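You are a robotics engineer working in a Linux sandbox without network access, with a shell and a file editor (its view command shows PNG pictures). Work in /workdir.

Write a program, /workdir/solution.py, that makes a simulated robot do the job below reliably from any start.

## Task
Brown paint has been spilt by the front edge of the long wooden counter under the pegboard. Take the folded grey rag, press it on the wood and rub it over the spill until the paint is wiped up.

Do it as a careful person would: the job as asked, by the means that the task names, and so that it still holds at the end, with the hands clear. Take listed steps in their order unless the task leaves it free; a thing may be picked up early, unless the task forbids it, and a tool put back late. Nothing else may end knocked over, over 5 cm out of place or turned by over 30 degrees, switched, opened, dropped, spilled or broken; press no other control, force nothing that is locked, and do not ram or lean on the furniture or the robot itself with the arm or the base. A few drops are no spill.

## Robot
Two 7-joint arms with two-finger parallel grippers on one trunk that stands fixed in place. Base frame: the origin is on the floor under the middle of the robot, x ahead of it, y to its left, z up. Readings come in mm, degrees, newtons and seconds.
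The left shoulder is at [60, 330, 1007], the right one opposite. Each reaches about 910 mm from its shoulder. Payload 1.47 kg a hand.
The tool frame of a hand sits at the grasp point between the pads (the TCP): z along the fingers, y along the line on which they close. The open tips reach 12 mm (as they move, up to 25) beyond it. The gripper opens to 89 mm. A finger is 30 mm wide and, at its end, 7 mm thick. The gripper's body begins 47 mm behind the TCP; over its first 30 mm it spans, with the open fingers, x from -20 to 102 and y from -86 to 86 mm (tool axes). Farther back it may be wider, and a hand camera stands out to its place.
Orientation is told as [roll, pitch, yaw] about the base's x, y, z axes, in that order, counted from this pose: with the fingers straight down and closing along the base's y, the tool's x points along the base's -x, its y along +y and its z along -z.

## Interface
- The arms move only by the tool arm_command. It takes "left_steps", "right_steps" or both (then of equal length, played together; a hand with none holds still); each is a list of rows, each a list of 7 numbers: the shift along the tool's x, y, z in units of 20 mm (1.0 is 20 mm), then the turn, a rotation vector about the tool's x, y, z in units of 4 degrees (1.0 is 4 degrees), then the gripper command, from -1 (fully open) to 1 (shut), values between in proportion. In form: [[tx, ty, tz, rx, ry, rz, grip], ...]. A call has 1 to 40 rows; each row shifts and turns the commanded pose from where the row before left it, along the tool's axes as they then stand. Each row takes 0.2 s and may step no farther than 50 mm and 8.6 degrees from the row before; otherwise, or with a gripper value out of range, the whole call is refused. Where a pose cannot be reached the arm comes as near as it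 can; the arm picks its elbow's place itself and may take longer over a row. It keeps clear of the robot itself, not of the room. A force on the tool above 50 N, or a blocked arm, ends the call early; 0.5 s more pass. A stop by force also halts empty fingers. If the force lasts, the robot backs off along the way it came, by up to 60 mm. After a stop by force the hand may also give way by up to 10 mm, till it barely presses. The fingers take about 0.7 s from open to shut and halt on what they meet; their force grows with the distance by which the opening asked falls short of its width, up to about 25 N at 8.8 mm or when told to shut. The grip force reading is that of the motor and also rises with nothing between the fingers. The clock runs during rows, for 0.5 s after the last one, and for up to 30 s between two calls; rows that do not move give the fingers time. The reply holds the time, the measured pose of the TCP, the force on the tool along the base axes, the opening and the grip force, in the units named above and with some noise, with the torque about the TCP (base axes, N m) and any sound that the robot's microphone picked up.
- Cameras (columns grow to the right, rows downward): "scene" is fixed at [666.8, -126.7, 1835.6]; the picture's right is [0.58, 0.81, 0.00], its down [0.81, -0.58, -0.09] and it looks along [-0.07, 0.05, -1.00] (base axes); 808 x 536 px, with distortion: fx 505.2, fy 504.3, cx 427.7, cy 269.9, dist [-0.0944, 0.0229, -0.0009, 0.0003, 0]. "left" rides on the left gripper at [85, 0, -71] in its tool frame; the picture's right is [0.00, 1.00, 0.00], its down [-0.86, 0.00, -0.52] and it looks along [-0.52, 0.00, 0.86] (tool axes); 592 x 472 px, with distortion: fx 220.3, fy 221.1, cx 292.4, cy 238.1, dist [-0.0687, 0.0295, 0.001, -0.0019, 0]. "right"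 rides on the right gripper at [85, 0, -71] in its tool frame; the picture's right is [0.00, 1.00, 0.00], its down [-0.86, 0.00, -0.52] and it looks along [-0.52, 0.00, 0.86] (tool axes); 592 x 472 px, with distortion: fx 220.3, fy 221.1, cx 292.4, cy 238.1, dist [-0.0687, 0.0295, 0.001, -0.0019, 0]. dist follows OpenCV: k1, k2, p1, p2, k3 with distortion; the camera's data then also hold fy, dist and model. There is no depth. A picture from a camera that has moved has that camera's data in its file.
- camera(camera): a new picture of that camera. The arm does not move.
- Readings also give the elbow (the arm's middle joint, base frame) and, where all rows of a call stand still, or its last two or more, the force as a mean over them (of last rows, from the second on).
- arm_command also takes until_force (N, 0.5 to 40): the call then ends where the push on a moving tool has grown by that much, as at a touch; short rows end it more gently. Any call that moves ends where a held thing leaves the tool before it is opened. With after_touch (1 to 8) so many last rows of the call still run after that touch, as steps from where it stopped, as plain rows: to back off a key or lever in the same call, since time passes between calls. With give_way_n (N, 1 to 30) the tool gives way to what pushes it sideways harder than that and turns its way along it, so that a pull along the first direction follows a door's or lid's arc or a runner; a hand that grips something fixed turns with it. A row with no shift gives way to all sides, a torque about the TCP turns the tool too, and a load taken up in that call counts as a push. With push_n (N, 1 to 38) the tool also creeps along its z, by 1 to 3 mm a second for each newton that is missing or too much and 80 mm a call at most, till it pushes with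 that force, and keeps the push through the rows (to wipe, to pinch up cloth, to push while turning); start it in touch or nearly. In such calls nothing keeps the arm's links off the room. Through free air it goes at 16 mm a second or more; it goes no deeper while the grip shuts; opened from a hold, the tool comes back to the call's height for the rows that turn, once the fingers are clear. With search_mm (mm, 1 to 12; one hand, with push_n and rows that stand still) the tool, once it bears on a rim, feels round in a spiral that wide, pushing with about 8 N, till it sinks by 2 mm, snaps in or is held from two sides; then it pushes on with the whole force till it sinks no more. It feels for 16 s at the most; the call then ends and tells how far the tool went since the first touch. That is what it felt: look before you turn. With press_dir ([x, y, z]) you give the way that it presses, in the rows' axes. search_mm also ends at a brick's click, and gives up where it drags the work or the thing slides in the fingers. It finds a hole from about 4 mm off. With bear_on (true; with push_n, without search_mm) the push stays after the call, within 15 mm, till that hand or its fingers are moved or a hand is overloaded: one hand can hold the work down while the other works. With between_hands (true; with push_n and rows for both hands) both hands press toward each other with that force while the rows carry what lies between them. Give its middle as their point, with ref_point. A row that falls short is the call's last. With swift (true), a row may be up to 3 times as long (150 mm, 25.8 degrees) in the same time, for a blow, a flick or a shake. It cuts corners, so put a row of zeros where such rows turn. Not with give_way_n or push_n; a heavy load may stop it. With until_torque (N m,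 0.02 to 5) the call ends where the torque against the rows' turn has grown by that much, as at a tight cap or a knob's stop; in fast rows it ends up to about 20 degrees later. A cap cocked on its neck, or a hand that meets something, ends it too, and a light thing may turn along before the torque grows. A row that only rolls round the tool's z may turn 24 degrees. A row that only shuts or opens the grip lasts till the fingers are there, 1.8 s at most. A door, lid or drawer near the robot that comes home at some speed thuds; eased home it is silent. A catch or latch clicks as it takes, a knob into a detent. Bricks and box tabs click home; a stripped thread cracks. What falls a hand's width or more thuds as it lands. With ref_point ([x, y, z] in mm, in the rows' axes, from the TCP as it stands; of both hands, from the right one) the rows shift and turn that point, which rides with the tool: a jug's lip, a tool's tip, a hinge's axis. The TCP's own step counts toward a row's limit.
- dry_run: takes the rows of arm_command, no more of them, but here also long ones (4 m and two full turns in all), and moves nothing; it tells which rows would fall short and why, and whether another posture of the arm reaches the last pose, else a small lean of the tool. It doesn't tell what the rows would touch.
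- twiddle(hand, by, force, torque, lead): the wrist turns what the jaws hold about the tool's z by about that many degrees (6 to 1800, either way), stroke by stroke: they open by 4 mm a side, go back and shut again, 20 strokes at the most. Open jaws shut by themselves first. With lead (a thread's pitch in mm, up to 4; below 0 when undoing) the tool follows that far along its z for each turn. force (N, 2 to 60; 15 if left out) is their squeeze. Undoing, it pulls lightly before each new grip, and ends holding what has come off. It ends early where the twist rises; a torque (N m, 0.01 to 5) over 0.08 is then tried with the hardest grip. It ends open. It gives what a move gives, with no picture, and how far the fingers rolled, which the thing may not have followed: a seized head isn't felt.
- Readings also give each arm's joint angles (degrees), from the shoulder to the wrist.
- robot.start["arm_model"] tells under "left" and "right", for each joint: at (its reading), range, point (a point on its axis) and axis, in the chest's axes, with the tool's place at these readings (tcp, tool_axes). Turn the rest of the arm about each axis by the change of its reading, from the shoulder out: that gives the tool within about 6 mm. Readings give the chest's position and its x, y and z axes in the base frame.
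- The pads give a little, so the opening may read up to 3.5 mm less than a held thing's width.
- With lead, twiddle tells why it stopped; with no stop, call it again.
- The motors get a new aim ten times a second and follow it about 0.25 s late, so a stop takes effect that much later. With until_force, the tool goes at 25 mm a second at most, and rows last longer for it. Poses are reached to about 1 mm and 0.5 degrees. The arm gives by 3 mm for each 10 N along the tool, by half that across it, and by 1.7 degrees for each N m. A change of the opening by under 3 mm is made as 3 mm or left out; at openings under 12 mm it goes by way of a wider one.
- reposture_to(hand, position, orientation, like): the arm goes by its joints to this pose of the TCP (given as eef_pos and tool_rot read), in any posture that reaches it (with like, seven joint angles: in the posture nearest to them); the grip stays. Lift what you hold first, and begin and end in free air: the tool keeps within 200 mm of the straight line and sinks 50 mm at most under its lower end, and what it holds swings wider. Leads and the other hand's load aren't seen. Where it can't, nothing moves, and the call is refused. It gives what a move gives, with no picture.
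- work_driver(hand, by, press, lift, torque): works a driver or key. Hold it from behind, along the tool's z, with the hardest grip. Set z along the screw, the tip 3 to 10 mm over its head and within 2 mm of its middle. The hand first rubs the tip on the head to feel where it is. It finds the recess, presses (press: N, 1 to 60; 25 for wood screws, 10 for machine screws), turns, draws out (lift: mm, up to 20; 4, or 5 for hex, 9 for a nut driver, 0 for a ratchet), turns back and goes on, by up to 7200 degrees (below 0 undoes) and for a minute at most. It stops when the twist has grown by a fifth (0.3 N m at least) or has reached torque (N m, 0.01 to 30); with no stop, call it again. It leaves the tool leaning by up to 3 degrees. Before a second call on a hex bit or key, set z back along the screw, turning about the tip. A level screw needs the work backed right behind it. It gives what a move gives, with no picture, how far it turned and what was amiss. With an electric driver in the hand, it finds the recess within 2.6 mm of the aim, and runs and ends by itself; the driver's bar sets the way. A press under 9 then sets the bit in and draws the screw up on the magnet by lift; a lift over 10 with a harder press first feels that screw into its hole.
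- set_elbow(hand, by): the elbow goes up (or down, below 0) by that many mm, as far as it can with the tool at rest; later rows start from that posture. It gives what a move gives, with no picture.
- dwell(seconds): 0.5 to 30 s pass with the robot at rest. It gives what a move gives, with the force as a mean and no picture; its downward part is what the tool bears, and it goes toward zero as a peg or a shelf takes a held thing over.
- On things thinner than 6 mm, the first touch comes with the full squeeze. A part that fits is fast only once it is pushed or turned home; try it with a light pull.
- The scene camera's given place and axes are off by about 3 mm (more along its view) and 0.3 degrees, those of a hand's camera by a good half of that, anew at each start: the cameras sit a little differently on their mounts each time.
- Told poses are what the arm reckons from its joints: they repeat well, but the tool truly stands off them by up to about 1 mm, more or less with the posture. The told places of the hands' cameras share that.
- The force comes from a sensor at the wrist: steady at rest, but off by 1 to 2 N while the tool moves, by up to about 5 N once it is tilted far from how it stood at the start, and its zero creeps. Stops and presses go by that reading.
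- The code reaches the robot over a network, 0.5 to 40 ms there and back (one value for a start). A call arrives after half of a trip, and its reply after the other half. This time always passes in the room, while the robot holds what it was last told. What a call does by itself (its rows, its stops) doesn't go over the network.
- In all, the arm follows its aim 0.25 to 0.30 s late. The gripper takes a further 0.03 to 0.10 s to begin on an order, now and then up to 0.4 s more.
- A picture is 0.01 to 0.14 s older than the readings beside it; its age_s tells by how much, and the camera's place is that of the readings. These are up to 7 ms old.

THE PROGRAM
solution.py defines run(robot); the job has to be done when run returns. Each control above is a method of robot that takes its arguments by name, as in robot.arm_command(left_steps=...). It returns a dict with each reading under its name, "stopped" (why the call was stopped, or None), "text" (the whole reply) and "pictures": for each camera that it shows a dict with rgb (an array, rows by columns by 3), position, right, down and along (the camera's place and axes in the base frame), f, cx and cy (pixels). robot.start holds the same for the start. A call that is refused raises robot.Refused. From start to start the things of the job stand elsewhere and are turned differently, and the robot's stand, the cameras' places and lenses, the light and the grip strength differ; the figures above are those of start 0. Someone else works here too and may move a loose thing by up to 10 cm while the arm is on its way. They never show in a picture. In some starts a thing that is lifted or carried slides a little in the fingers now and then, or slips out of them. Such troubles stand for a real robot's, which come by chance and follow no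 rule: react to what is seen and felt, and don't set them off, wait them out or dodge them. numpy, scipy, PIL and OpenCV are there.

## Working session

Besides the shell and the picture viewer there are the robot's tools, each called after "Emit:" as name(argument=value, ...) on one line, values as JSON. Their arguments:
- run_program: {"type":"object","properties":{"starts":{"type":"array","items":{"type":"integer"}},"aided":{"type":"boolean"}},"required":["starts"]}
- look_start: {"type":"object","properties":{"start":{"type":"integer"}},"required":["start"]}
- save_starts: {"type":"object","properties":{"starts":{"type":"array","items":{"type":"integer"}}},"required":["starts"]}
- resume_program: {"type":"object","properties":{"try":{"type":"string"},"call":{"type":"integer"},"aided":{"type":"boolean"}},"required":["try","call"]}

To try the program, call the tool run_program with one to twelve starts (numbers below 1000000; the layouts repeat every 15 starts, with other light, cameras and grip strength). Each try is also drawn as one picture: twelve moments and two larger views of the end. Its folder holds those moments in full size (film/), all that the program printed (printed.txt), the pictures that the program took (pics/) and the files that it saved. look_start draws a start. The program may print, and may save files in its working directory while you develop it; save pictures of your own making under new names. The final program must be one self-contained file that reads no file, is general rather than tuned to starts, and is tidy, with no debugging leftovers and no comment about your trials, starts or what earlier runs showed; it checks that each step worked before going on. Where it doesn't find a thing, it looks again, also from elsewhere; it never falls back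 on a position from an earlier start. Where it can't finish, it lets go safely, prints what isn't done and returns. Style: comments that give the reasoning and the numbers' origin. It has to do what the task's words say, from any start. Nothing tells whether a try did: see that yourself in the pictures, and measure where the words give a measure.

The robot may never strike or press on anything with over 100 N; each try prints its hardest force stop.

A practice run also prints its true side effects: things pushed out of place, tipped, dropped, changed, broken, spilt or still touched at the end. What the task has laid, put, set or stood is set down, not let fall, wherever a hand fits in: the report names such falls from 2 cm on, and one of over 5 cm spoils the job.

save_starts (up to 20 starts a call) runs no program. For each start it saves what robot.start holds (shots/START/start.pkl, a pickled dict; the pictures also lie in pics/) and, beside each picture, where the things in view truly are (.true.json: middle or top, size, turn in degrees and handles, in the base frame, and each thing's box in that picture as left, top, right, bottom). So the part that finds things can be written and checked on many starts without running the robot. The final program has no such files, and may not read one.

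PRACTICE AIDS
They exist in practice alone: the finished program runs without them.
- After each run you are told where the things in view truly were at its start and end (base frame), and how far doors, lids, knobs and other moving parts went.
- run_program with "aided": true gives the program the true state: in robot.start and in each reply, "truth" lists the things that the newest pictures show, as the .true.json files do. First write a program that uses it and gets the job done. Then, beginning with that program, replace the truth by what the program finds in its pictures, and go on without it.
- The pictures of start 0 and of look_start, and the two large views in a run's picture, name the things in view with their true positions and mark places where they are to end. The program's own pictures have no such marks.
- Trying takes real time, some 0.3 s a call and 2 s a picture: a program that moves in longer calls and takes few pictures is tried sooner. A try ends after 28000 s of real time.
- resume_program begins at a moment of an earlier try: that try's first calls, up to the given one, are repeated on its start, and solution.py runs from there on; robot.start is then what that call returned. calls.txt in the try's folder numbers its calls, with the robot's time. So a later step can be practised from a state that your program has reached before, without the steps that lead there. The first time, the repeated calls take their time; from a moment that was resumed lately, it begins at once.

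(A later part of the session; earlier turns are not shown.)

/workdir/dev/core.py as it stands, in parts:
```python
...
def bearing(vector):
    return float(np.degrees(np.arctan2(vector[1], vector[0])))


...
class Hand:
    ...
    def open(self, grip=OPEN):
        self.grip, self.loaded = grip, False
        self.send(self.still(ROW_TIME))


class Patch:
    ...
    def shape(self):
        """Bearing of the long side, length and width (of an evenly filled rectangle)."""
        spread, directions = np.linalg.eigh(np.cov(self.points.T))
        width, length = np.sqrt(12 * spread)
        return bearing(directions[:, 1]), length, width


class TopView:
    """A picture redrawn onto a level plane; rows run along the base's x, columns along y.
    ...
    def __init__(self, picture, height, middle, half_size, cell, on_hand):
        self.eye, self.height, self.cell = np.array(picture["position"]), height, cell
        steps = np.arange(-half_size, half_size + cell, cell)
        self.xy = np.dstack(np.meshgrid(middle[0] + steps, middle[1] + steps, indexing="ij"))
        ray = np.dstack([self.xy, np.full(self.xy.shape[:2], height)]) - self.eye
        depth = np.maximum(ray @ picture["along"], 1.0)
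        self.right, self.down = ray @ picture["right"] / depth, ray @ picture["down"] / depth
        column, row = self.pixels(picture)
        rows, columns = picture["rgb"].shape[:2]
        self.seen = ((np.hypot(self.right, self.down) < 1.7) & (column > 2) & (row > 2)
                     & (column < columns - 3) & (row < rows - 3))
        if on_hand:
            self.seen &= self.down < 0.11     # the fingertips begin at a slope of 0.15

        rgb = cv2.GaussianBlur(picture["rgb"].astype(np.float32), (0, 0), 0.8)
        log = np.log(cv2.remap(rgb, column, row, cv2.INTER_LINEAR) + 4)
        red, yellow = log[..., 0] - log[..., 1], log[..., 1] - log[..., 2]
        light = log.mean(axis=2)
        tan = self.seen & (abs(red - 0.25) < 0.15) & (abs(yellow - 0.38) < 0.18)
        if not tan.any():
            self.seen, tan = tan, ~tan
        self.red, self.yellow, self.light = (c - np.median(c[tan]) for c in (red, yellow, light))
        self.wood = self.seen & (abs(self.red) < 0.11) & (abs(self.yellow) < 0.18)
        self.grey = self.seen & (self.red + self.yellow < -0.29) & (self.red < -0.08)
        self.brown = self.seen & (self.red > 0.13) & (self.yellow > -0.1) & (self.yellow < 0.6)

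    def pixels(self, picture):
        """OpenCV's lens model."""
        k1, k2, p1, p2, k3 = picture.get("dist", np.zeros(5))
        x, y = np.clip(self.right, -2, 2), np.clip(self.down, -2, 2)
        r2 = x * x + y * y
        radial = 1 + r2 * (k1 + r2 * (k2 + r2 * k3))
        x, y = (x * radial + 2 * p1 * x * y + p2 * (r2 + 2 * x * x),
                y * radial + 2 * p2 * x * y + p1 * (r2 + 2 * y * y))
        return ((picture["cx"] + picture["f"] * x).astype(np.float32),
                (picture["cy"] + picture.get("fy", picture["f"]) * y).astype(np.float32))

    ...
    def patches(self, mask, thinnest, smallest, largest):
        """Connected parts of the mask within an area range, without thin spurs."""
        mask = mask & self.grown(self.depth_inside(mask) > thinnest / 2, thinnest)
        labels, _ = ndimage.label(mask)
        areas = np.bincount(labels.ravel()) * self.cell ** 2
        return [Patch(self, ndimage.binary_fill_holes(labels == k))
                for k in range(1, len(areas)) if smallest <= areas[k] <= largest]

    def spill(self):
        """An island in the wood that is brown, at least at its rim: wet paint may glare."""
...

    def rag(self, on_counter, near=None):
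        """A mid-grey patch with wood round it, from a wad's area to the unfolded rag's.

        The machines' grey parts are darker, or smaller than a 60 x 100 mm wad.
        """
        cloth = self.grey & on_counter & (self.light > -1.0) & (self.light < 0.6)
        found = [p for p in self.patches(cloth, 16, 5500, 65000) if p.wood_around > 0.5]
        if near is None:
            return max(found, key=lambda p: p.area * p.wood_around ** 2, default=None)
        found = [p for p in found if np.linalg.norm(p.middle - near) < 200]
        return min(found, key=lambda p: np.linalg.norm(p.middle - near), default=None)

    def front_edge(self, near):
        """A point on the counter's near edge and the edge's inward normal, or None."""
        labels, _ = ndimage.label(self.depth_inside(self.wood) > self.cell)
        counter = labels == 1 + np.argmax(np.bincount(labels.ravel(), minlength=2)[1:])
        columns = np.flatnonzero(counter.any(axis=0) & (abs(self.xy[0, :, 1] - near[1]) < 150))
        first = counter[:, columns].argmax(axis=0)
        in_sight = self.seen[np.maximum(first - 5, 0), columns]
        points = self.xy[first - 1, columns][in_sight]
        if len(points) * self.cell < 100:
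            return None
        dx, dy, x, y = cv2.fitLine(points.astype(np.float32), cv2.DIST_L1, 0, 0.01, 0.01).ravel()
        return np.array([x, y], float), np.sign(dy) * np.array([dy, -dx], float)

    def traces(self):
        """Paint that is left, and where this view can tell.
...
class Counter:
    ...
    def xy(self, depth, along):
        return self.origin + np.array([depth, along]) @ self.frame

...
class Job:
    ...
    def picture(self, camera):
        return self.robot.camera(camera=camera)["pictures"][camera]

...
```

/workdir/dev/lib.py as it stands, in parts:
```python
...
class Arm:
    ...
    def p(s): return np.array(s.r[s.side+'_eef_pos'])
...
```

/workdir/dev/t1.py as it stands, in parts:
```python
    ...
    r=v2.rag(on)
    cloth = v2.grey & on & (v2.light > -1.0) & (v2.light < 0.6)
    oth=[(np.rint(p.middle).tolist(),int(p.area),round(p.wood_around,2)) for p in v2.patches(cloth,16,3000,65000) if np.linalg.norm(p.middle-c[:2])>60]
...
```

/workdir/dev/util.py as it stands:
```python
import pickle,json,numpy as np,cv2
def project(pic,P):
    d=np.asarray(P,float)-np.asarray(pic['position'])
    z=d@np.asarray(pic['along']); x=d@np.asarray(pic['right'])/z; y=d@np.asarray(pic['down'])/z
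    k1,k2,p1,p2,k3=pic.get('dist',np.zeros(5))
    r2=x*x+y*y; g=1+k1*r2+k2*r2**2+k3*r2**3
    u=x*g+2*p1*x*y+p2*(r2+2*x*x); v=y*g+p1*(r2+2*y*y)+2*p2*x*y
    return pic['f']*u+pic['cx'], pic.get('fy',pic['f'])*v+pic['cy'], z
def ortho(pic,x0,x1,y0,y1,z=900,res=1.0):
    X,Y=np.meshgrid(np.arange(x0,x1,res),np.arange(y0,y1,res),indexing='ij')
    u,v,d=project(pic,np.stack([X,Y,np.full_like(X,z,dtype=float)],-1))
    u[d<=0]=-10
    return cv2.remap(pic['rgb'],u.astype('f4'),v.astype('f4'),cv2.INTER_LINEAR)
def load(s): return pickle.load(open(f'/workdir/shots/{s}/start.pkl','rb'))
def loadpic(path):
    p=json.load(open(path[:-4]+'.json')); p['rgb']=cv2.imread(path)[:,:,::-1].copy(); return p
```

View /workdir/dev/o.png

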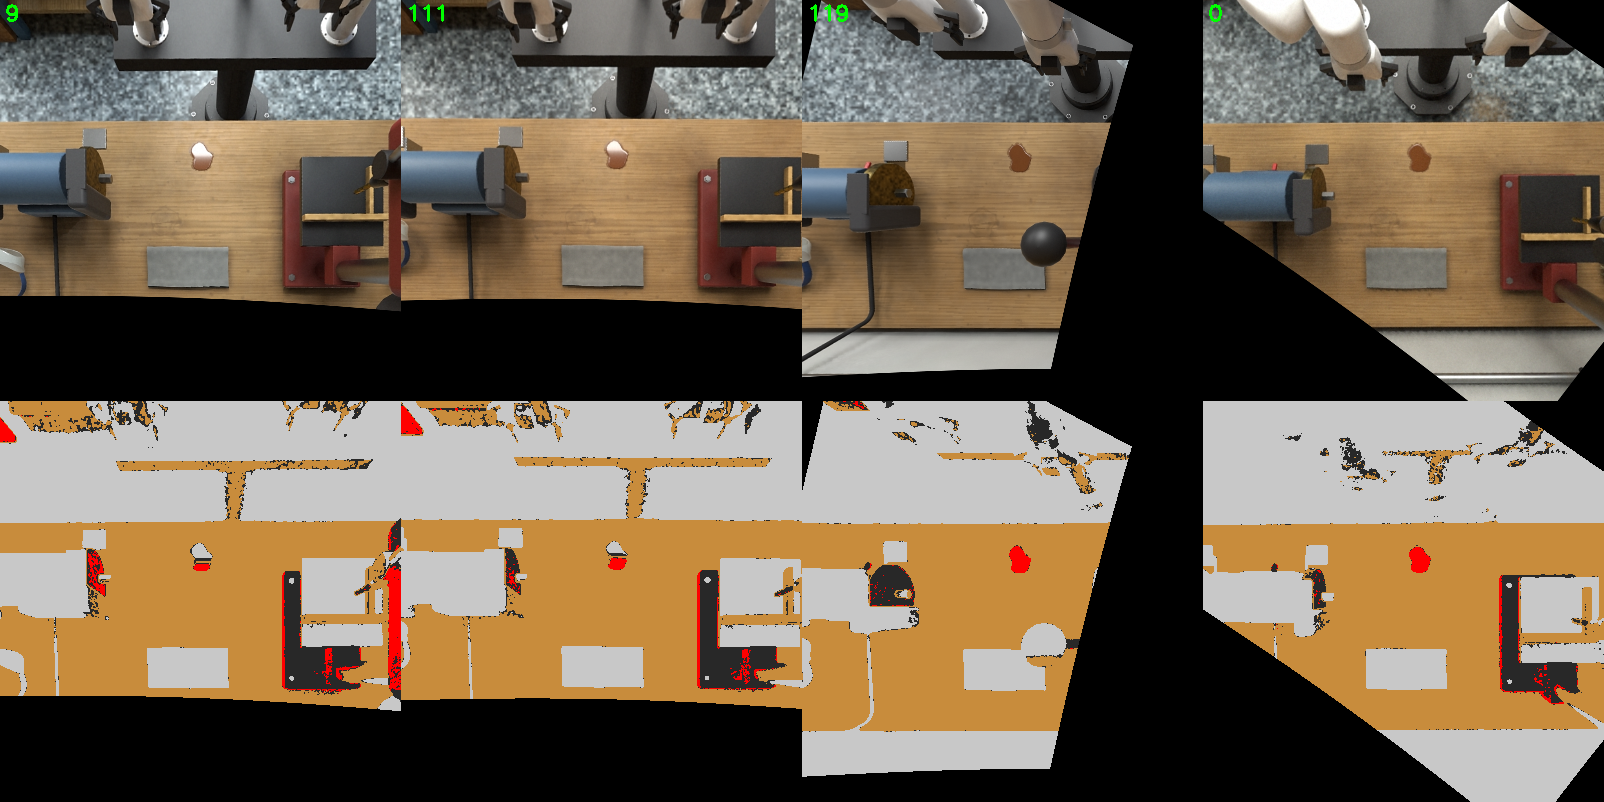

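```bash
cd /workdir; python3 - <<'E'
import re
s=open('dev/core.py').read()
old=s[s.index("        self.wood = self.seen & (abs(self.red) < 0.11)"):s.index("    def pixels(self, picture):")]
new='''        # Glare pulls a colour toward grey: wood stays on the line to it, paint turns pink.
        pink = self.red - 0.65 * self.yellow > 0.08
        self.wood = self.seen & (abs(self.red) < 0.11) & (abs(self.yellow) < 0.18) & ~pink
        self.grey = self.seen & (abs(self.red + self.yellow + 0.54) < 0.25) & (self.red < -0.08)
        self.brown = self.seen & (self.red > 0.13) & (self.yellow > -0.1) & (self.yellow < 0.6)

'''
s=s.replace(old,new)
open('dev/core.py','w').write(s)
E
cat > dev/t3.py <<'E'
import sys,time; sys.path.insert(0,'dev')
from util import *; import core
S=list(range(15))+list(range(100,120))
for s in S:
    d=load(s); t=json.load(open(f'shots/{s}/pics/000_scene.true.json'))
    c=[x for x in t['things'] if 'rag' in x['name']][0]['centre']; dy=c[1]+141
    v=core.TopView(d['pictures']['scene'],908,(700,-150),600,3,False)
    m=(abs(v.xy[...,0]-c[0])<45)&(abs(v.xy[...,1]-c[1]+30)<70)&v.seen
    out=[np.round(np.percentile(a[m],[2,50,98]),2).tolist() for a in (v.red,v.red+v.yellow,v.light)]
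    sp=core.TopView(d['pictures']['scene'],900,(700,-150),600,3,False).spill()
    w=(abs(v.xy[...,0]-730)<70)&(abs(v.xy[...,1]-c[1])<130)&v.seen
    print(s,out,round(v.wood[w].mean(),3),None if sp is None else (np.round(sp.middle-[0,dy]),int(sp.area)))
E
python3 dev/t3.py
```

```text
0 [[-0.24, -0.22, -0.21], [-0.57, -0.55, -0.54], [-0.03, 0.05, 0.12]] 1.0 (array([ 574., -103.]), 4158)
1 [[-0.22, -0.21, -0.21], [-0.53, -0.52, -0.51], [-0.03, 0.03, 0.12]] 1.0 (array([567., -97.]), 4248)
2 [[-0.23, -0.22, -0.2], [-0.55, -0.53, -0.51], [-0.04, 0.02, 0.1]] 1.0 (array([572., -99.]), 4194)
3 [[-0.21, -0.2, -0.2], [-0.52, -0.51, -0.5], [-0.08, -0.01, 0.07]] 1.0 (array([568., -98.]), 4212)
4 [[-0.23, -0.22, -0.2], [-0.56, -0.53, -0.51], [-0.03, 0.03, 0.11]] 1.0 (array([ 569., -103.]), 4194)
5 [[-0.22, -0.22, -0.21], [-0.55, -0.54, -0.53], [-0.01, 0.06, 0.15]] 1.0 (array([568., -99.]), 4248)
6 [[-0.22, -0.21, -0.2], [-0.52, -0.51, -0.5], [-0.03, 0.05, 0.12]] 1.0 (array([ 565., -106.]), 4248)
7 [[-0.23, -0.22, -0.22], [-0.57, -0.56, -0.55], [-0.06, 0.0, 0.08]] 1.0 (array([ 570., -101.]), 4221)
8 [[-0.23, -0.22, -0.21], [-0.53, -0.52, -0.51], [-0.05, 0.03, 0.12]] 1.0 (array([ 570., -104.]), 4185)
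9 [[-0.22, -0.21, -0.2], [-0.52, -0.5, -0.49], [-0.06, 0.03, 0.11]] 1.0 (array([569., -98.]), 4248)
10 [[-0.21, -0.21, -0.2], [-0.52, -0.51, -0.5], [-0.04, 0.04, 0.12]] 1.0 (array([ 570., -107.]), 4293)
11 [[-0.23, -0.21, -0.2], [-0.53, -0.51, -0.5], [-0.04, 0.03, 0.12]] 1.0 (array([ 567., -100.]), 4149)
12 [[-0.22, -0.22, -0.21], [-0.53, -0.52, -0.51], [-0.05, 0.02, 0.11]] 1.0 (array([ 568., -110.]), 4167)
13 [[-0.22, -0.21, -0.21], [-0.55, -0.54, -0.53], [-0.02, 0.05, 0.12]] 1.0 (array([568., -97.]), 4293)
14 [[-0.22, -0.21, -0.2], [-0.55, -0.53, -0.52], [-0.0, 0.06, 0.13]] 1.0 (array([ 566., -103.]), 4293)
100 [[-0.22, -0.21, -0.2], [-0.55, -0.54, -0.53], [-0.04, 0.03, 0.1]] 1.0 (array([ 571., -105.]), 4293)
101 [[-0.22, -0.22, -0.21], [-0.54, -0.53, -0.52], [-0.03, 0.04, 0.11]] 1.0 (array([ 569., -103.]), 4194)
102 [[-0.23, -0.21, -0.2], [-0.54, -0.52, -0.5], [-0.07, 0.01, 0.08]] 1.0 (array([ 570., -105.]), 4239)
103 [[-0.21, -0.21, -0.2], [-0.54, -0.52, -0.51], [-0.05, 0.02, 0.09]] 1.0 (array([571., -99.]), 4329)
104 [[-0.23, -0.22, -0.21], [-0.55, -0.54, -0.52], [-0.05, 0.01, 0.09]] 1.0 (array([567., -97.]), 4248)
105 [[-0.24, -0.23, -0.23], [-0.57, -0.56, -0.55], [-0.02, 0.04, 0.12]] 1.0 (array([572., -96.]), 4122)
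106 [[-0.24, -0.23, -0.21], [-0.57, -0.55, -0.53], [-0.02, 0.04, 0.11]] 1.0 (array([ 572., -102.]), 4248)
107 [[-0.22, -0.22, -0.21], [-0.55, -0.54, -0.53], [-0.05, 0.02, 0.09]] 1.0 (array([ 575., -104.]), 4230)
108 [[-0.23, -0.22, -0.21], [-0.55, -0.54, -0.53], [-0.05, 0.02, 0.1]] 1.0 (array([572., -99.]), 4203)
109 [[-0.22, -0.21, -0.2], [-0.55, -0.53, -0.52], [-0.04, 0.01, 0.09]] 1.0 (array([ 566., -102.]), 4302)
110 [[-0.23, -0.22, -0.21], [-0.56, -0.55, -0.53], [-0.02, 0.04, 0.12]] 1.0 (array([ 571., -104.]), 4122)
111 [[-0.22, -0.21, -0.2], [-0.53, -0.51, -0.5], [0.01, 0.07, 0.15]] 1.0 (array([ 565., -106.]), 4257)
112 [[-0.23, -0.22, -0.22], [-0.55, -0.54, -0.53], [-0.01, 0.06, 0.13]] 1.0 (array([ 565., -104.]), 4131)
113 [[-0.23, -0.22, -0.21], [-0.55, -0.53, -0.51], [-0.03, 0.03, 0.12]] 1.0 (array([561., -97.]), 4248)
114 [[-0.24, -0.23, -0.22], [-0.57, -0.56, -0.55], [-0.02, 0.03, 0.11]] 1.0 (array([ 561., -105.]), 4266)
115 [[-0.22, -0.22, -0.21], [-0.54, -0.53, -0.52], [-0.04, 0.04, 0.11]] 1.0 (array([572., -99.]), 4311)
116 [[-0.22, -0.21, -0.2], [-0.55, -0.54, -0.53], [-0.02, 0.05, 0.13]] 1.0 (array([564., -98.]), 4203)
117 [[-0.22, -0.21, -0.2], [-0.54, -0.52, -0.51], [-0.02, 0.05, 0.13]] 1.0 (array([ 572., -103.]), 4230)
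118 [[-0.23, -0.22, -0.22], [-0.56, -0.55, -0.54], [-0.01, 0.07, 0.15]] 1.0 (array([569., -97.]), 4194)
119 [[-0.24, -0.23, -0.22], [-0.57, -0.56, -0.55], [-0.03, 0.03, 0.09]] 0.946 (array([575., -99.]), 4203)
```

```bash
cd /workdir; python3 - <<'E'
s=open('dev/core.py').read()
old=s[s.index("    def rag(self, on_counter, near=None):"):s.index("    def front_edge(self, near):")]
new='''    def rag(self, on_counter, near=None):
        """A grey patch with wood round it, from a wad's area to the unfolded rag's.

        The rag is as light as the wood, or half of that in the hand's shadow. The
        machines' grey parts are darker, or smaller than a 60 x 100 mm wad.
        """
        dimmest = -0.9 if self.on_hand else -0.4
        cloth = self.grey & on_counter & (self.light > dimmest) & (self.light < 0.45)
        found = [p for p in self.patches(cloth, 16, 5500, 65000) if p.wood_around > 0.6]
        if near is not None:
            found = [p for p in found if np.linalg.norm(p.middle - near) < 200]
        return max(found, key=lambda p: p.area * p.wood_around ** 4, default=None)

'''
s=s.replace(old,new)
s=s.replace('''        self.eye, self.height, self.cell = np.array(picture["position"]), height, cell
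''','''        self.eye, self.height = np.array(picture["position"]), height
        self.cell, self.on_hand = cell, on_hand
''')
open('dev/core.py','w').write(s)
s=open('dev/t1.py').read()
s=s.replace("(v2.light > -1.0) & (v2.light < 0.6)","(v2.light > -0.4) & (v2.light < 0.45)")
open('dev/t1.py','w').write(s)
E
python3 dev/t1.py | sed 's/array//g'; for r in 003 007 008 009 010; do echo $r; ls runs/${r}_start0/pics | grep png | tr '\n' ' '; echo; done
```

```text
0 spill (([ 574., -103.]), 4158) rag (([-0., -1.]), 28836, ([ 89., 238., 121.]), np.float64(1.0), np.False_) [([563.0, -408.0], 3870, np.float64(0.96))] 0.08
1 spill (([567., -97.]), 4248) rag (([-7., -0.]), 27387, ([ 92., 234., 116.]), np.float64(1.0), np.True_) [([518.0, -385.0], 4221, np.float64(0.85)), ([630.0, -470.0], 8280, np.float64(0.21)), ([641.0, 278.0], 13752, np.float64(0.41)), ([1099.0, -399.0], 4842, np.float64(0.44))] 0.1
2 spill (([572., -99.]), 4194) rag (([-2.,  0.]), 27909, ([ 90., 236., 117.]), np.float64(1.0), np.True_) [([534.0, -423.0], 4140, np.float64(0.92)), ([654.0, -487.0], 7848, np.float64(0.33)), ([619.0, 219.0], 3780, np.float64(0.34)), ([1101.0, -455.0], 5103, np.float64(0.4))] 0.09
3 spill (([568., -98.]), 4212) rag (([-5.,  1.]), 28080, ([ 90., 237., 117.]), np.float64(1.0), np.True_) [([527.0, -481.0], 4185, np.float64(0.93)), ([644.0, -559.0], 7695, np.float64(0.21)), ([879.0, -727.0], 3042, np.float64(0.85)), ([1105.0, -506.0], 5958, np.float64(0.57))] 0.1
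4 spill (([ 569., -103.]), 4194) rag (([-3., -2.]), 28854, ([ 89., 240., 120.]), np.float64(1.0), np.False_) [([534.0, -418.0], 4221, np.float64(0.97)), ([634.0, -472.0], 5751, np.float64(0.4)), ([878.0, -672.0], 6813, np.float64(0.6)), ([1114.0, -450.0], 12798, np.float64(0.13))] 0.1
5 spill (([568., -99.]), 4248) rag (([-3.,  1.]), 29088, ([ 89., 240., 121.]), np.float64(1.0), np.False_) [([543.0, -417.0], 4095, np.float64(1.0)), ([1158.0, 230.0], 47142, np.float64(0.01))] 0.09
6 spill (([ 565., -106.]), 4248) rag (([-4., -6.]), 28809, ([ 89., 242., 119.]), np.float64(1.0), np.False_) [([516.0, -436.0], 4320, np.float64(0.89)), ([628.0, -507.0], 8406, np.float64(0.36)), ([615.0, 218.0], 5868, np.float64(0.32))] 0.09
7 spill (([ 570., -101.]), 4221) rag (([-4., -1.]), 28611, ([ 89., 239., 120.]), np.float64(1.0), np.True_) [([1112.0, 133.0], 35037, np.float64(0.0))] 0.06
8 spill (([ 570., -104.]), 4185) rag (([-5., -7.]), 28152, ([ 90., 237., 118.]), np.float64(1.0), np.True_) [([524.0, -442.0], 4230, np.float64(0.88)), ([636.0, -525.0], 8028, np.float64(0.32)), ([641.0, 206.0], 10827, np.float64(0.49)), ([1098.0, -456.0], 3006, np.float64(0.45))] 0.1
9 spill (([569., -98.]), 4248) rag (([-2.,  3.]), 28458, ([ 90., 239., 119.]), np.float64(1.0), np.False_) [([517.0, -464.0], 3897, np.float64(0.89)), ([622.0, -521.0], 7974, np.float64(0.38)), ([878.0, -712.0], 4266, np.float64(0.93))] 0.09
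10 spill (([ 570., -107.]), 4293) rag (([-2., -4.]), 28647, ([ 89., 240., 119.]), np.float64(1.0), np.True_) [([614.0, -368.0], 9702, np.float64(0.47)), ([602.0, -713.0], 5787, np.float64(0.08))] 0.07
11 spill (([ 567., -100.]), 4149) rag (([-9., -2.]), 27144, ([ 92., 232., 116.]), np.float64(1.0), np.True_) [([526.0, -493.0], 3825, np.float64(0.76)), ([638.0, -591.0], 8352, np.float64(0.27)), ([654.0, 122.0], 5301, np.float64(0.39)), ([874.0, -687.0], 4761, np.float64(0.63)), ([1095.0, -361.0], 3807, np.float64(0.34))] 0.1
12 spill (([ 568., -110.]), 4167) rag (([ -7., -12.]), 28269, ([ 91., 236., 119.]), np.float64(1.0), np.True_) [([534.0, -439.0], 4221, np.float64(0.94)), ([651.0, -510.0], 7425, np.float64(0.35)), ([871.0, -652.0], 8280, np.float64(0.94)), ([1110.0, -356.0], 9909, np.float64(0.3))] 0.1
13 spill (([568., -97.]), 4293) rag (([-4.,  4.]), 29025, ([ 89., 240., 121.]), np.float64(1.0), np.False_) [([546.0, -419.0], 4050, np.float64(1.0)), ([1098.0, -678.0], 3114, np.float64(0.34))] 0.07
14 spill (([ 566., -103.]), 4293) rag (([-3., -2.]), 29448, ([ 89., 242., 122.]), np.float64(1.0), np.False_) [([537.0, -426.0], 4158, np.float64(0.98))] 0.07
100 spill (([ 571., -105.]), 4293) rag (([-4., -1.]), 27990, ([ 86., 235., 119.]), np.float64(1.0), np.True_) [([548.0, -349.0], 4131, np.float64(0.94)), ([641.0, -376.0], 3204, np.float64(0.36)), ([1120.0, 97.0], 17811, np.float64(0.05))] 0.08
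101 spill (([ 569., -103.]), 4194) rag (([-6., -3.]), 28656, ([ 89., 239., 120.]), np.float64(1.0), np.False_) [([532.0, -457.0], 4329, np.float64(0.99)), ([654.0, -500.0], 8046, np.float64(0.36)), ([878.0, -684.0], 3528, np.float64(0.65))] 0.09
102 spill (([ 570., -105.]), 4239) rag (([-1., -4.]), 28494, ([ 87., 238., 118.]), np.float64(1.0), np.True_) [([545.0, -733.0], 3744, np.float64(0.62)), ([584.0, -409.0], 10917, np.float64(0.73)), ([1124.0, 187.0], 8685, np.float64(0.27))] 0.08
103 spill (([571., -99.]), 4329) rag (([-3.,  8.]), 27153, ([ 84., 231., 117.]), np.float64(1.0), np.True_) [([545.0, -382.0], 4248, np.float64(0.96)), ([638.0, -392.0], 4464, np.float64(0.54)), ([1124.0, 59.0], 13608, np.float64(0.01))] 0.08
104 spill (([567., -97.]), 4248) rag (([-7.,  3.]), 28656, ([ 89., 240., 119.]), np.float64(1.0), np.False_) [([548.0, -370.0], 3321, np.float64(0.69)), ([657.0, -379.0], 8199, np.float64(0.4)), ([1128.0, 365.0], 8028, np.float64(0.19))] 0.08
105 spill (([572., -96.]), 4122) rag (([-2.,  4.]), 29223, ([ 89., 240., 121.]), np.float64(1.0), np.False_) [([564.0, -445.0], 4149, np.float64(0.98)), ([680.0, -541.0], 3654, np.float64(0.01)), ([1096.0, -663.0], 3267, np.float64(0.0)), ([1120.0, -226.0], 32697, np.float64(0.0)), ([1259.0, -564.0], 12915, np.float64(0.0))] 0.09
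106 spill (([ 572., -102.]), 4248) rag (([-1., -6.]), 28350, ([ 91., 235., 119.]), np.float64(1.0), np.True_) [([552.0, -375.0], 4140, np.float64(0.97)), ([1111.0, -264.0], 10971, np.float64(0.0))] 0.08
107 spill (([ 575., -104.]), 4230) rag (([-1., 12.]), 25272, ([ 82., 217., 118.]), np.float64(1.0), np.True_) [([552.0, -394.0], 4257, np.float64(0.93)), ([1115.0, 19.0], 9999, np.float64(0.02))] 0.08
108 spill (([572., -99.]), 4203) rag (([-2.,  3.]), 28656, ([ 89., 240., 119.]), np.float64(1.0), np.False_) [([531.0, -457.0], 4266, np.float64(0.96)), ([647.0, -501.0], 7794, np.float64(0.3))] 0.09
109 spill (([ 566., -102.]), 4302) rag (([-9.,  0.]), 28440, ([ 88., 236., 119.]), np.float64(1.0), np.True_) [([550.0, -399.0], 3699, np.float64(1.0)), ([1123.0, -31.0], 23724, np.float64(0.02))] 0.08
110 spill (([ 571., -104.]), 4122) rag (([-4., -3.]), 28449, ([ 89., 238., 120.]), np.float64(1.0), np.False_) [([547.0, -419.0], 3789, np.float64(0.97)), ([1103.0, -477.0], 6768, np.float64(0.02)), ([1104.0, -677.0], 4518, np.float64(0.14))] 0.09
111 spill (([ 565., -106.]), 4257) rag (([-6., -6.]), 29034, ([ 89., 241., 120.]), np.float64(1.0), np.False_) [([512.0, -420.0], 4095, np.float64(0.92)), ([622.0, -470.0], 8559, np.float64(0.39))] 0.09
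112 spill (([ 565., -104.]), 4131) rag (([-10.,  -3.]), 28458, ([ 89., 238., 119.]), np.float64(1.0), np.False_) [([533.0, -414.0], 4077, np.float64(0.92)), ([624.0, -462.0], 3996, np.float64(0.28)), ([1094.0, -678.0], 3348, np.float64(0.09)), ([1108.0, -500.0], 9351, np.float64(0.06))] 0.09
113 spill (([561., -97.]), 4248) rag (([-14.,  -3.]), 26802, ([ 94., 229., 116.]), np.float64(1.0), np.True_) [([522.0, -446.0], 4248, np.float64(0.91)), ([640.0, -539.0], 8145, np.float64(0.18)), ([629.0, 184.0], 4716, np.float64(0.55)), ([1094.0, -328.0], 5391, np.float64(0.23))] 0.07
114 spill (([ 561., -105.]), 4266) rag (([-10.,  -4.]), 29340, ([ 90., 241., 122.]), np.float64(1.0), np.False_) [([552.0, -489.0], 4194, np.float64(0.98)), ([664.0, -562.0], 3582, np.float64(0.06)), ([883.0, -713.0], 4311, np.float64(0.83)), ([1103.0, -259.0], 26532, np.float64(0.0))] 0.08
115 spill (([572., -99.]), 4311) rag (([0., 2.]), 28971, ([ 89., 241., 120.]), np.float64(1.0), np.False_) [([597.0, -374.0], 12636, np.float64(0.6)), ([605.0, -723.0], 5967, np.float64(0.1))] 0.07
116 spill (([564., -98.]), 4203) rag (([-9.,  4.]), 28872, ([ 89., 239., 120.]), np.float64(1.0), np.False_) [([548.0, -426.0], 3960, np.float64(0.96)), ([664.0, -431.0], 5616, np.float64(0.42)), ([1111.0, 120.0], 26424, np.float64(0.39)), ([1197.0, 298.0], 7029, np.float64(0.03))] 0.09
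117 spill (([ 572., -103.]), 4230) rag (([-1., -4.]), 28800, ([ 90., 238., 120.]), np.float64(1.0), np.True_) [([547.0, -442.0], 3807, np.float64(0.97)), ([884.0, -658.0], 8622, np.float64(0.64)), ([1110.0, -383.0], 14652, np.float64(0.12))] 0.08
118 spill (([569., -97.]), 4194) rag (([-3.,  2.]), 29115, ([ 89., 240., 121.]), np.float64(1.0), np.False_) [([546.0, -414.0], 4122, np.float64(0.99)), ([1096.0, -674.0], 3870, np.float64(0.1)), ([1108.0, -424.0], 14472, np.float64(0.04))] 0.08
119 spill (([575., -99.]), 4203) rag (([  6., -11.]), 26334, ([ 82., 229., 115.]), np.float64(0.93), np.False_) [([553.0, -465.0], 4104, np.float64(0.94)), ([694.0, -582.0], 8055, np.float64(0.1)), ([1106.0, -271.0], 16821, np.float64(0.0))] 0.08
003
000_left.png 000_right.png 000_scene.png 004_right.png 005_left.png 012_right.png 013_scene.png 018_right.png 019_scene.png 020_left.png 023_right.png 024_scene.png 025_left.png 027_right.png 028_scene.png 029_left.png 031_right.png 032_scene.png 033_left.png 
007
023_right.png 027_right.png 033_right.png 034_left.png 037_right.png 038_left.png 040_right.png 041_left.png 043_right.png 044_left.png 049_right.png 050_left.png 
008
052_right.png 054_right.png 057_right.png 060_right.png 061_left.png 063_right.png 
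009
044_right.png 048_right.png 049_left.png 051_right.png 054_right.png 056_right.png 060_right.png 
010
069_right.png 072_right.png 075_right.png 077_right.png 
```

```bash
cd /workdir; cat > dev/t4.py <<'E'
import sys,time; sys.path.insert(0,'dev')
from util import *; import core
import glob
def show(v,p,masks,name):
    c,r=v.pixels(p); o=cv2.remap(p['rgb'],c,r,1)[:,:,::-1].copy(); o[~v.seen]//=3
    m=np.zeros_like(o); m[v.seen]=(40,40,40); m[v.wood]=(60,140,200); m[v.grey]=(200,200,200); m[v.brown]=(0,0,255)
    for k,col in masks: m[k]=col
    cv2.putText(o,name,(5,20),0,.6,(0,255,0),1)
    return cv2.resize(np.vstack([o,m]),(320,640),interpolation=cv2.INTER_AREA)
if __name__=='__main__':
  ims=[]
  for f in ['003_start0/pics/004','003_start0/pics/012','003_start0/pics/018','003_start0/pics/023','007_start0/pics/023','007_start0/pics/027','007_start0/pics/033','007_start0/pics/037','007_start0/pics/040','007_start0/pics/049']:
    p=loadpic('runs/'+f+'_right.png')
    t0=time.time()
    v=core.TopView(p,900,(570,-100),260,1,True)
    sp=v.spill(); e=v.front_edge((570,-100))
    t1=time.time()
    v2=core.TopView(p,908,(750,-141),300,2,True)
    r=v2.rag(v2.xy[...,0]>469,np.array([800,-141]))
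    print(f,np.round(p['position']),'spill',None if sp is None else (np.round(sp.middle),sp.area),'edge',None if e is None else (np.round(e[0],1),round(core.bearing(e[1]),2)),'rag',None if r is None else (np.round(r.middle),r.area,np.round(r.shape()),round(r.wood_around,2),r.cut_off),round(t1-t0,2))
    ims.append(show(v2,p,[(r.mask,(255,100,0))] if r else [],f[:3]+f[-4:]))
  cv2.imwrite('dev/o.png',np.vstack([np.hstack(ims[:5]),np.hstack(ims[5:])]))
E
python3 dev/t4.py | sed 's/array//g'
```

```text
003_start0/pics/004 [ 563. -148. 1200.] spill (([ 571., -101.]), np.int64(4238)) edge (([ 463. , -163.7]), 0.03) rag None 0.04
003_start0/pics/012 [ 834. -150. 1115.] spill None edge None rag (([ 904., -135.]), np.int64(27200), ([ 94., 238., 114.]), np.float64(1.0), np.True_) 0.03
003_start0/pics/018 [ 895. -138. 1040.] spill None edge None rag (([ 929., -121.]), np.int64(13812), ([ 97., 232.,  63.]), np.float64(1.0), np.True_) 0.02
003_start0/pics/023 [ 894. -137. 1042.] spill None edge None rag (([ 928., -116.]), np.int64(11216), ([ 96., 190.,  62.]), np.float64(1.0), np.True_) 0.02
007_start0/pics/023 [ 685. -139. 1039.] spill None edge (([757.5, -80.4]), -0.95) rag (([ 720., -122.]), np.int64(14028), ([ 96., 233.,  65.]), np.float64(1.0), np.True_) 0.03
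007_start0/pics/027 [ 776. -141. 1042.] spill None edge (([ 753.9, -147. ]), -0.59) rag (([ 712., -140.]), np.int64(18420), ([ 89., 239.,  77.]), np.float64(0.93), np.True_) 0.03
007_start0/pics/033 [ 778. -140. 1002.] spill None edge (([ 754.3, -129.2]), -0.9) rag (([ 729., -137.]), np.int64(6980), ([ 88., 170.,  45.]), np.float64(0.81), np.True_) 0.03
007_start0/pics/037 [ 776. -141. 1102.] spill None edge None rag None 0.04
007_start0/pics/040 [ 655. -101. 1112.] spill None edge None rag None 0.03
007_start0/pics/049 [ 656. -101. 1013.] spill None edge (([ 626.2, -121.6]), 8.58) rag None 0.03/workdir/dev/core.py:261: RuntimeWarning: overflow encountered in multiply
  return cv2.distanceTransform(mask.astype(np.uint8), cv2.DIST_L2, 5) * self.cell
```

View /workdir/dev/o.png

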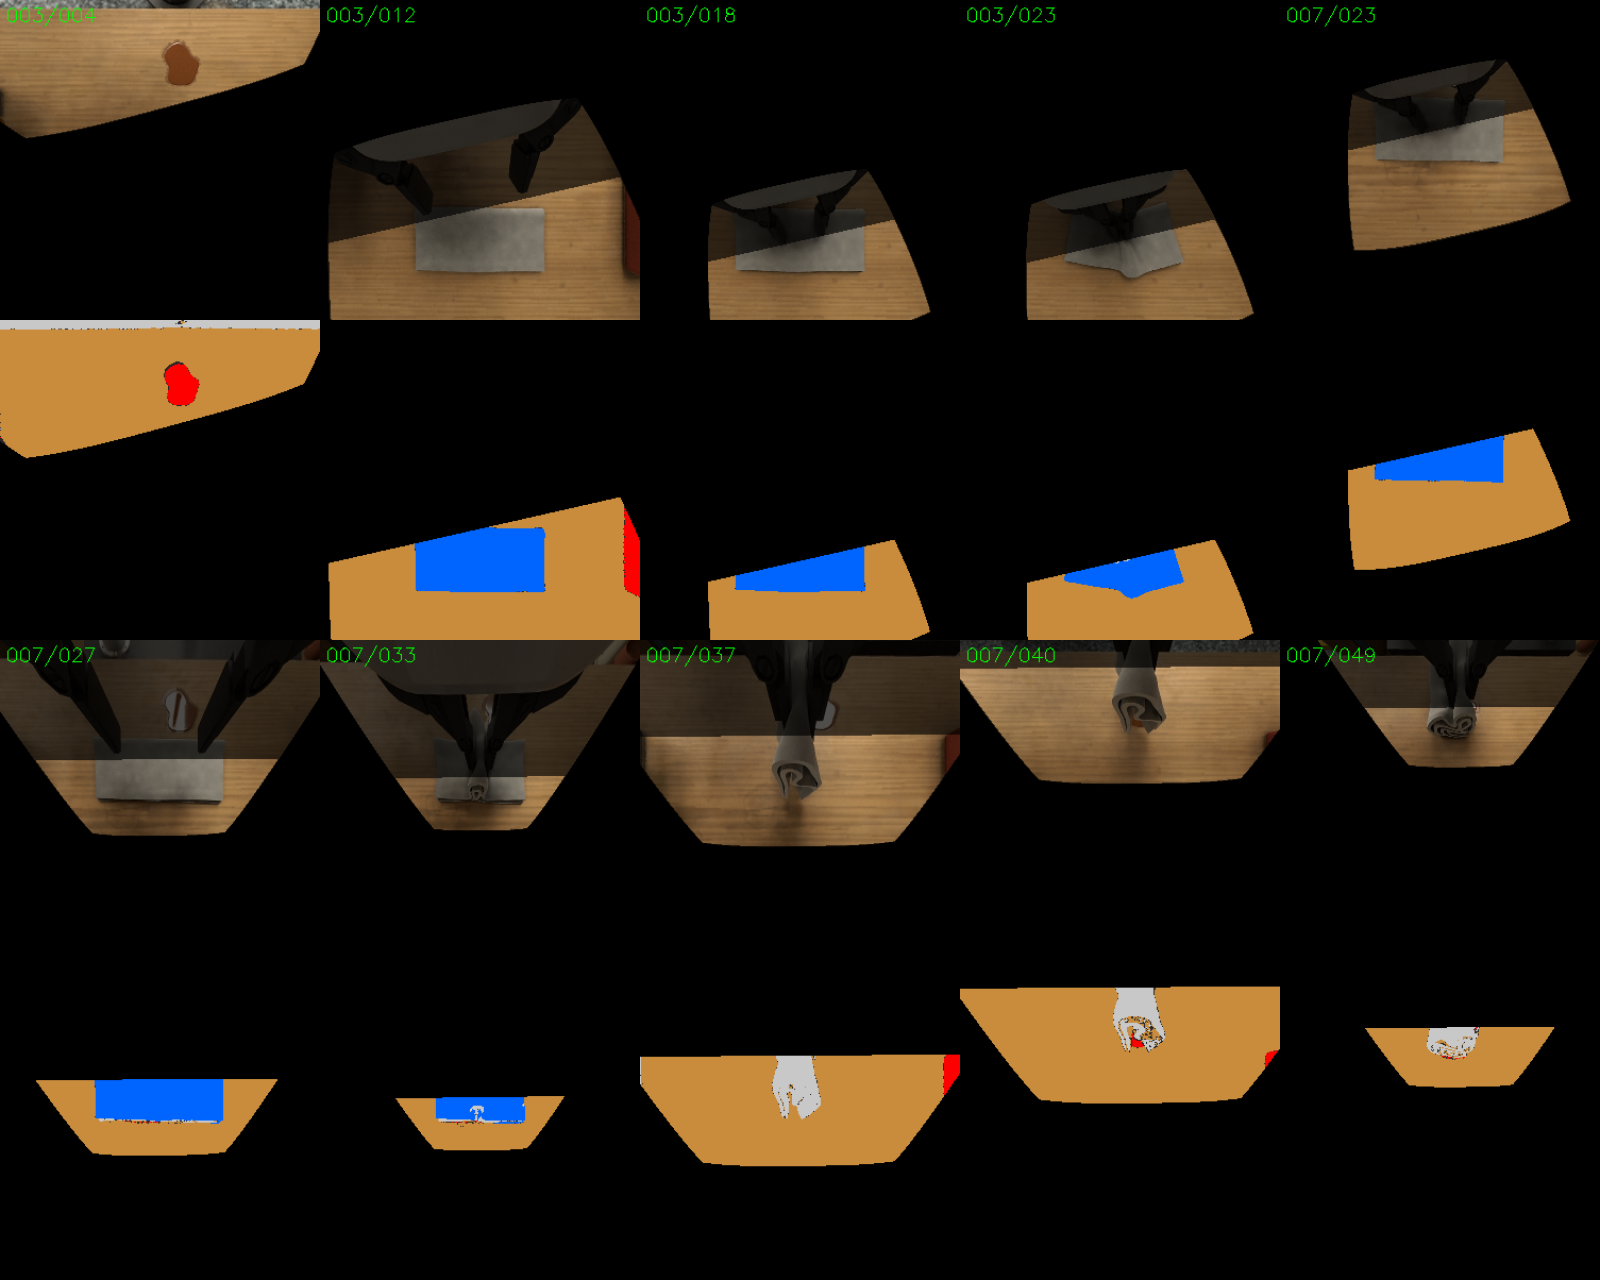

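```bash
cd /workdir; python3 - <<'E'
s=open('dev/core.py').read()
s=s.replace('''        return cv2.distanceTransform(mask.astype(np.uint8), cv2.DIST_L2, 5) * self.cell
''','''        cells = cv2.distanceTransform(mask.astype(np.uint8), cv2.DIST_L2, 5)
        return np.minimum(cells, len(mask)) * self.cell
''')
open('dev/core.py','w').write(s)
E
cat > dev/t5.py <<'E'
import sys,time; sys.path.insert(0,'dev')
from util import *; import core
ims=[]
for f in sys.argv[1:]:
    p=loadpic(f)
    t0=time.time()
    v=core.TopView(p,900,(570,-100),170,1,True)
    tr,cl=v.traces(); cl&=(abs(v.right)>0.3)|(v.down<-0.6); tr&=cl
    zone=(v.xy[...,0]>467)&(v.xy[...,0]<670)&(abs(v.xy[...,1]+100)<140)
    print(f,np.round(p['position']),(tr&zone).sum(),cl[zone].mean().round(2),round(time.time()-t0,2))
    c,r=v.pixels(p); o=cv2.remap(p['rgb'],c,r,1)[:,:,::-1].copy(); o[~v.seen]//=3
    m=o.copy(); m[~cl]//=3; m[tr&zone]=(255,0,0)
    ims.append(np.vstack([o,m]))
cv2.imwrite('dev/o.png',np.hstack(ims))
E
python3 dev/t5.py runs/008_start0/pics/06{0,3}_right.png runs/009_start0/pics/060_right.png runs/010_start0/pics/07{5,7}_right.png
```

```text
runs/008_start0/pics/060_right.png [ 625. -250. 1170.] 446 0.78 0.08
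runs/008_start0/pics/063_right.png [ 585. -100. 1172.] 395 0.62 0.07
runs/009_start0/pics/060_right.png [ 576. -101. 1162.] 298 0.6 0.07
runs/010_start0/pics/075_right.png [ 576.  -99. 1162.] 23 0.6 0.07
runs/010_start0/pics/077_right.png [ 605.  -20. 1160.] 25 0.65 0.07
```

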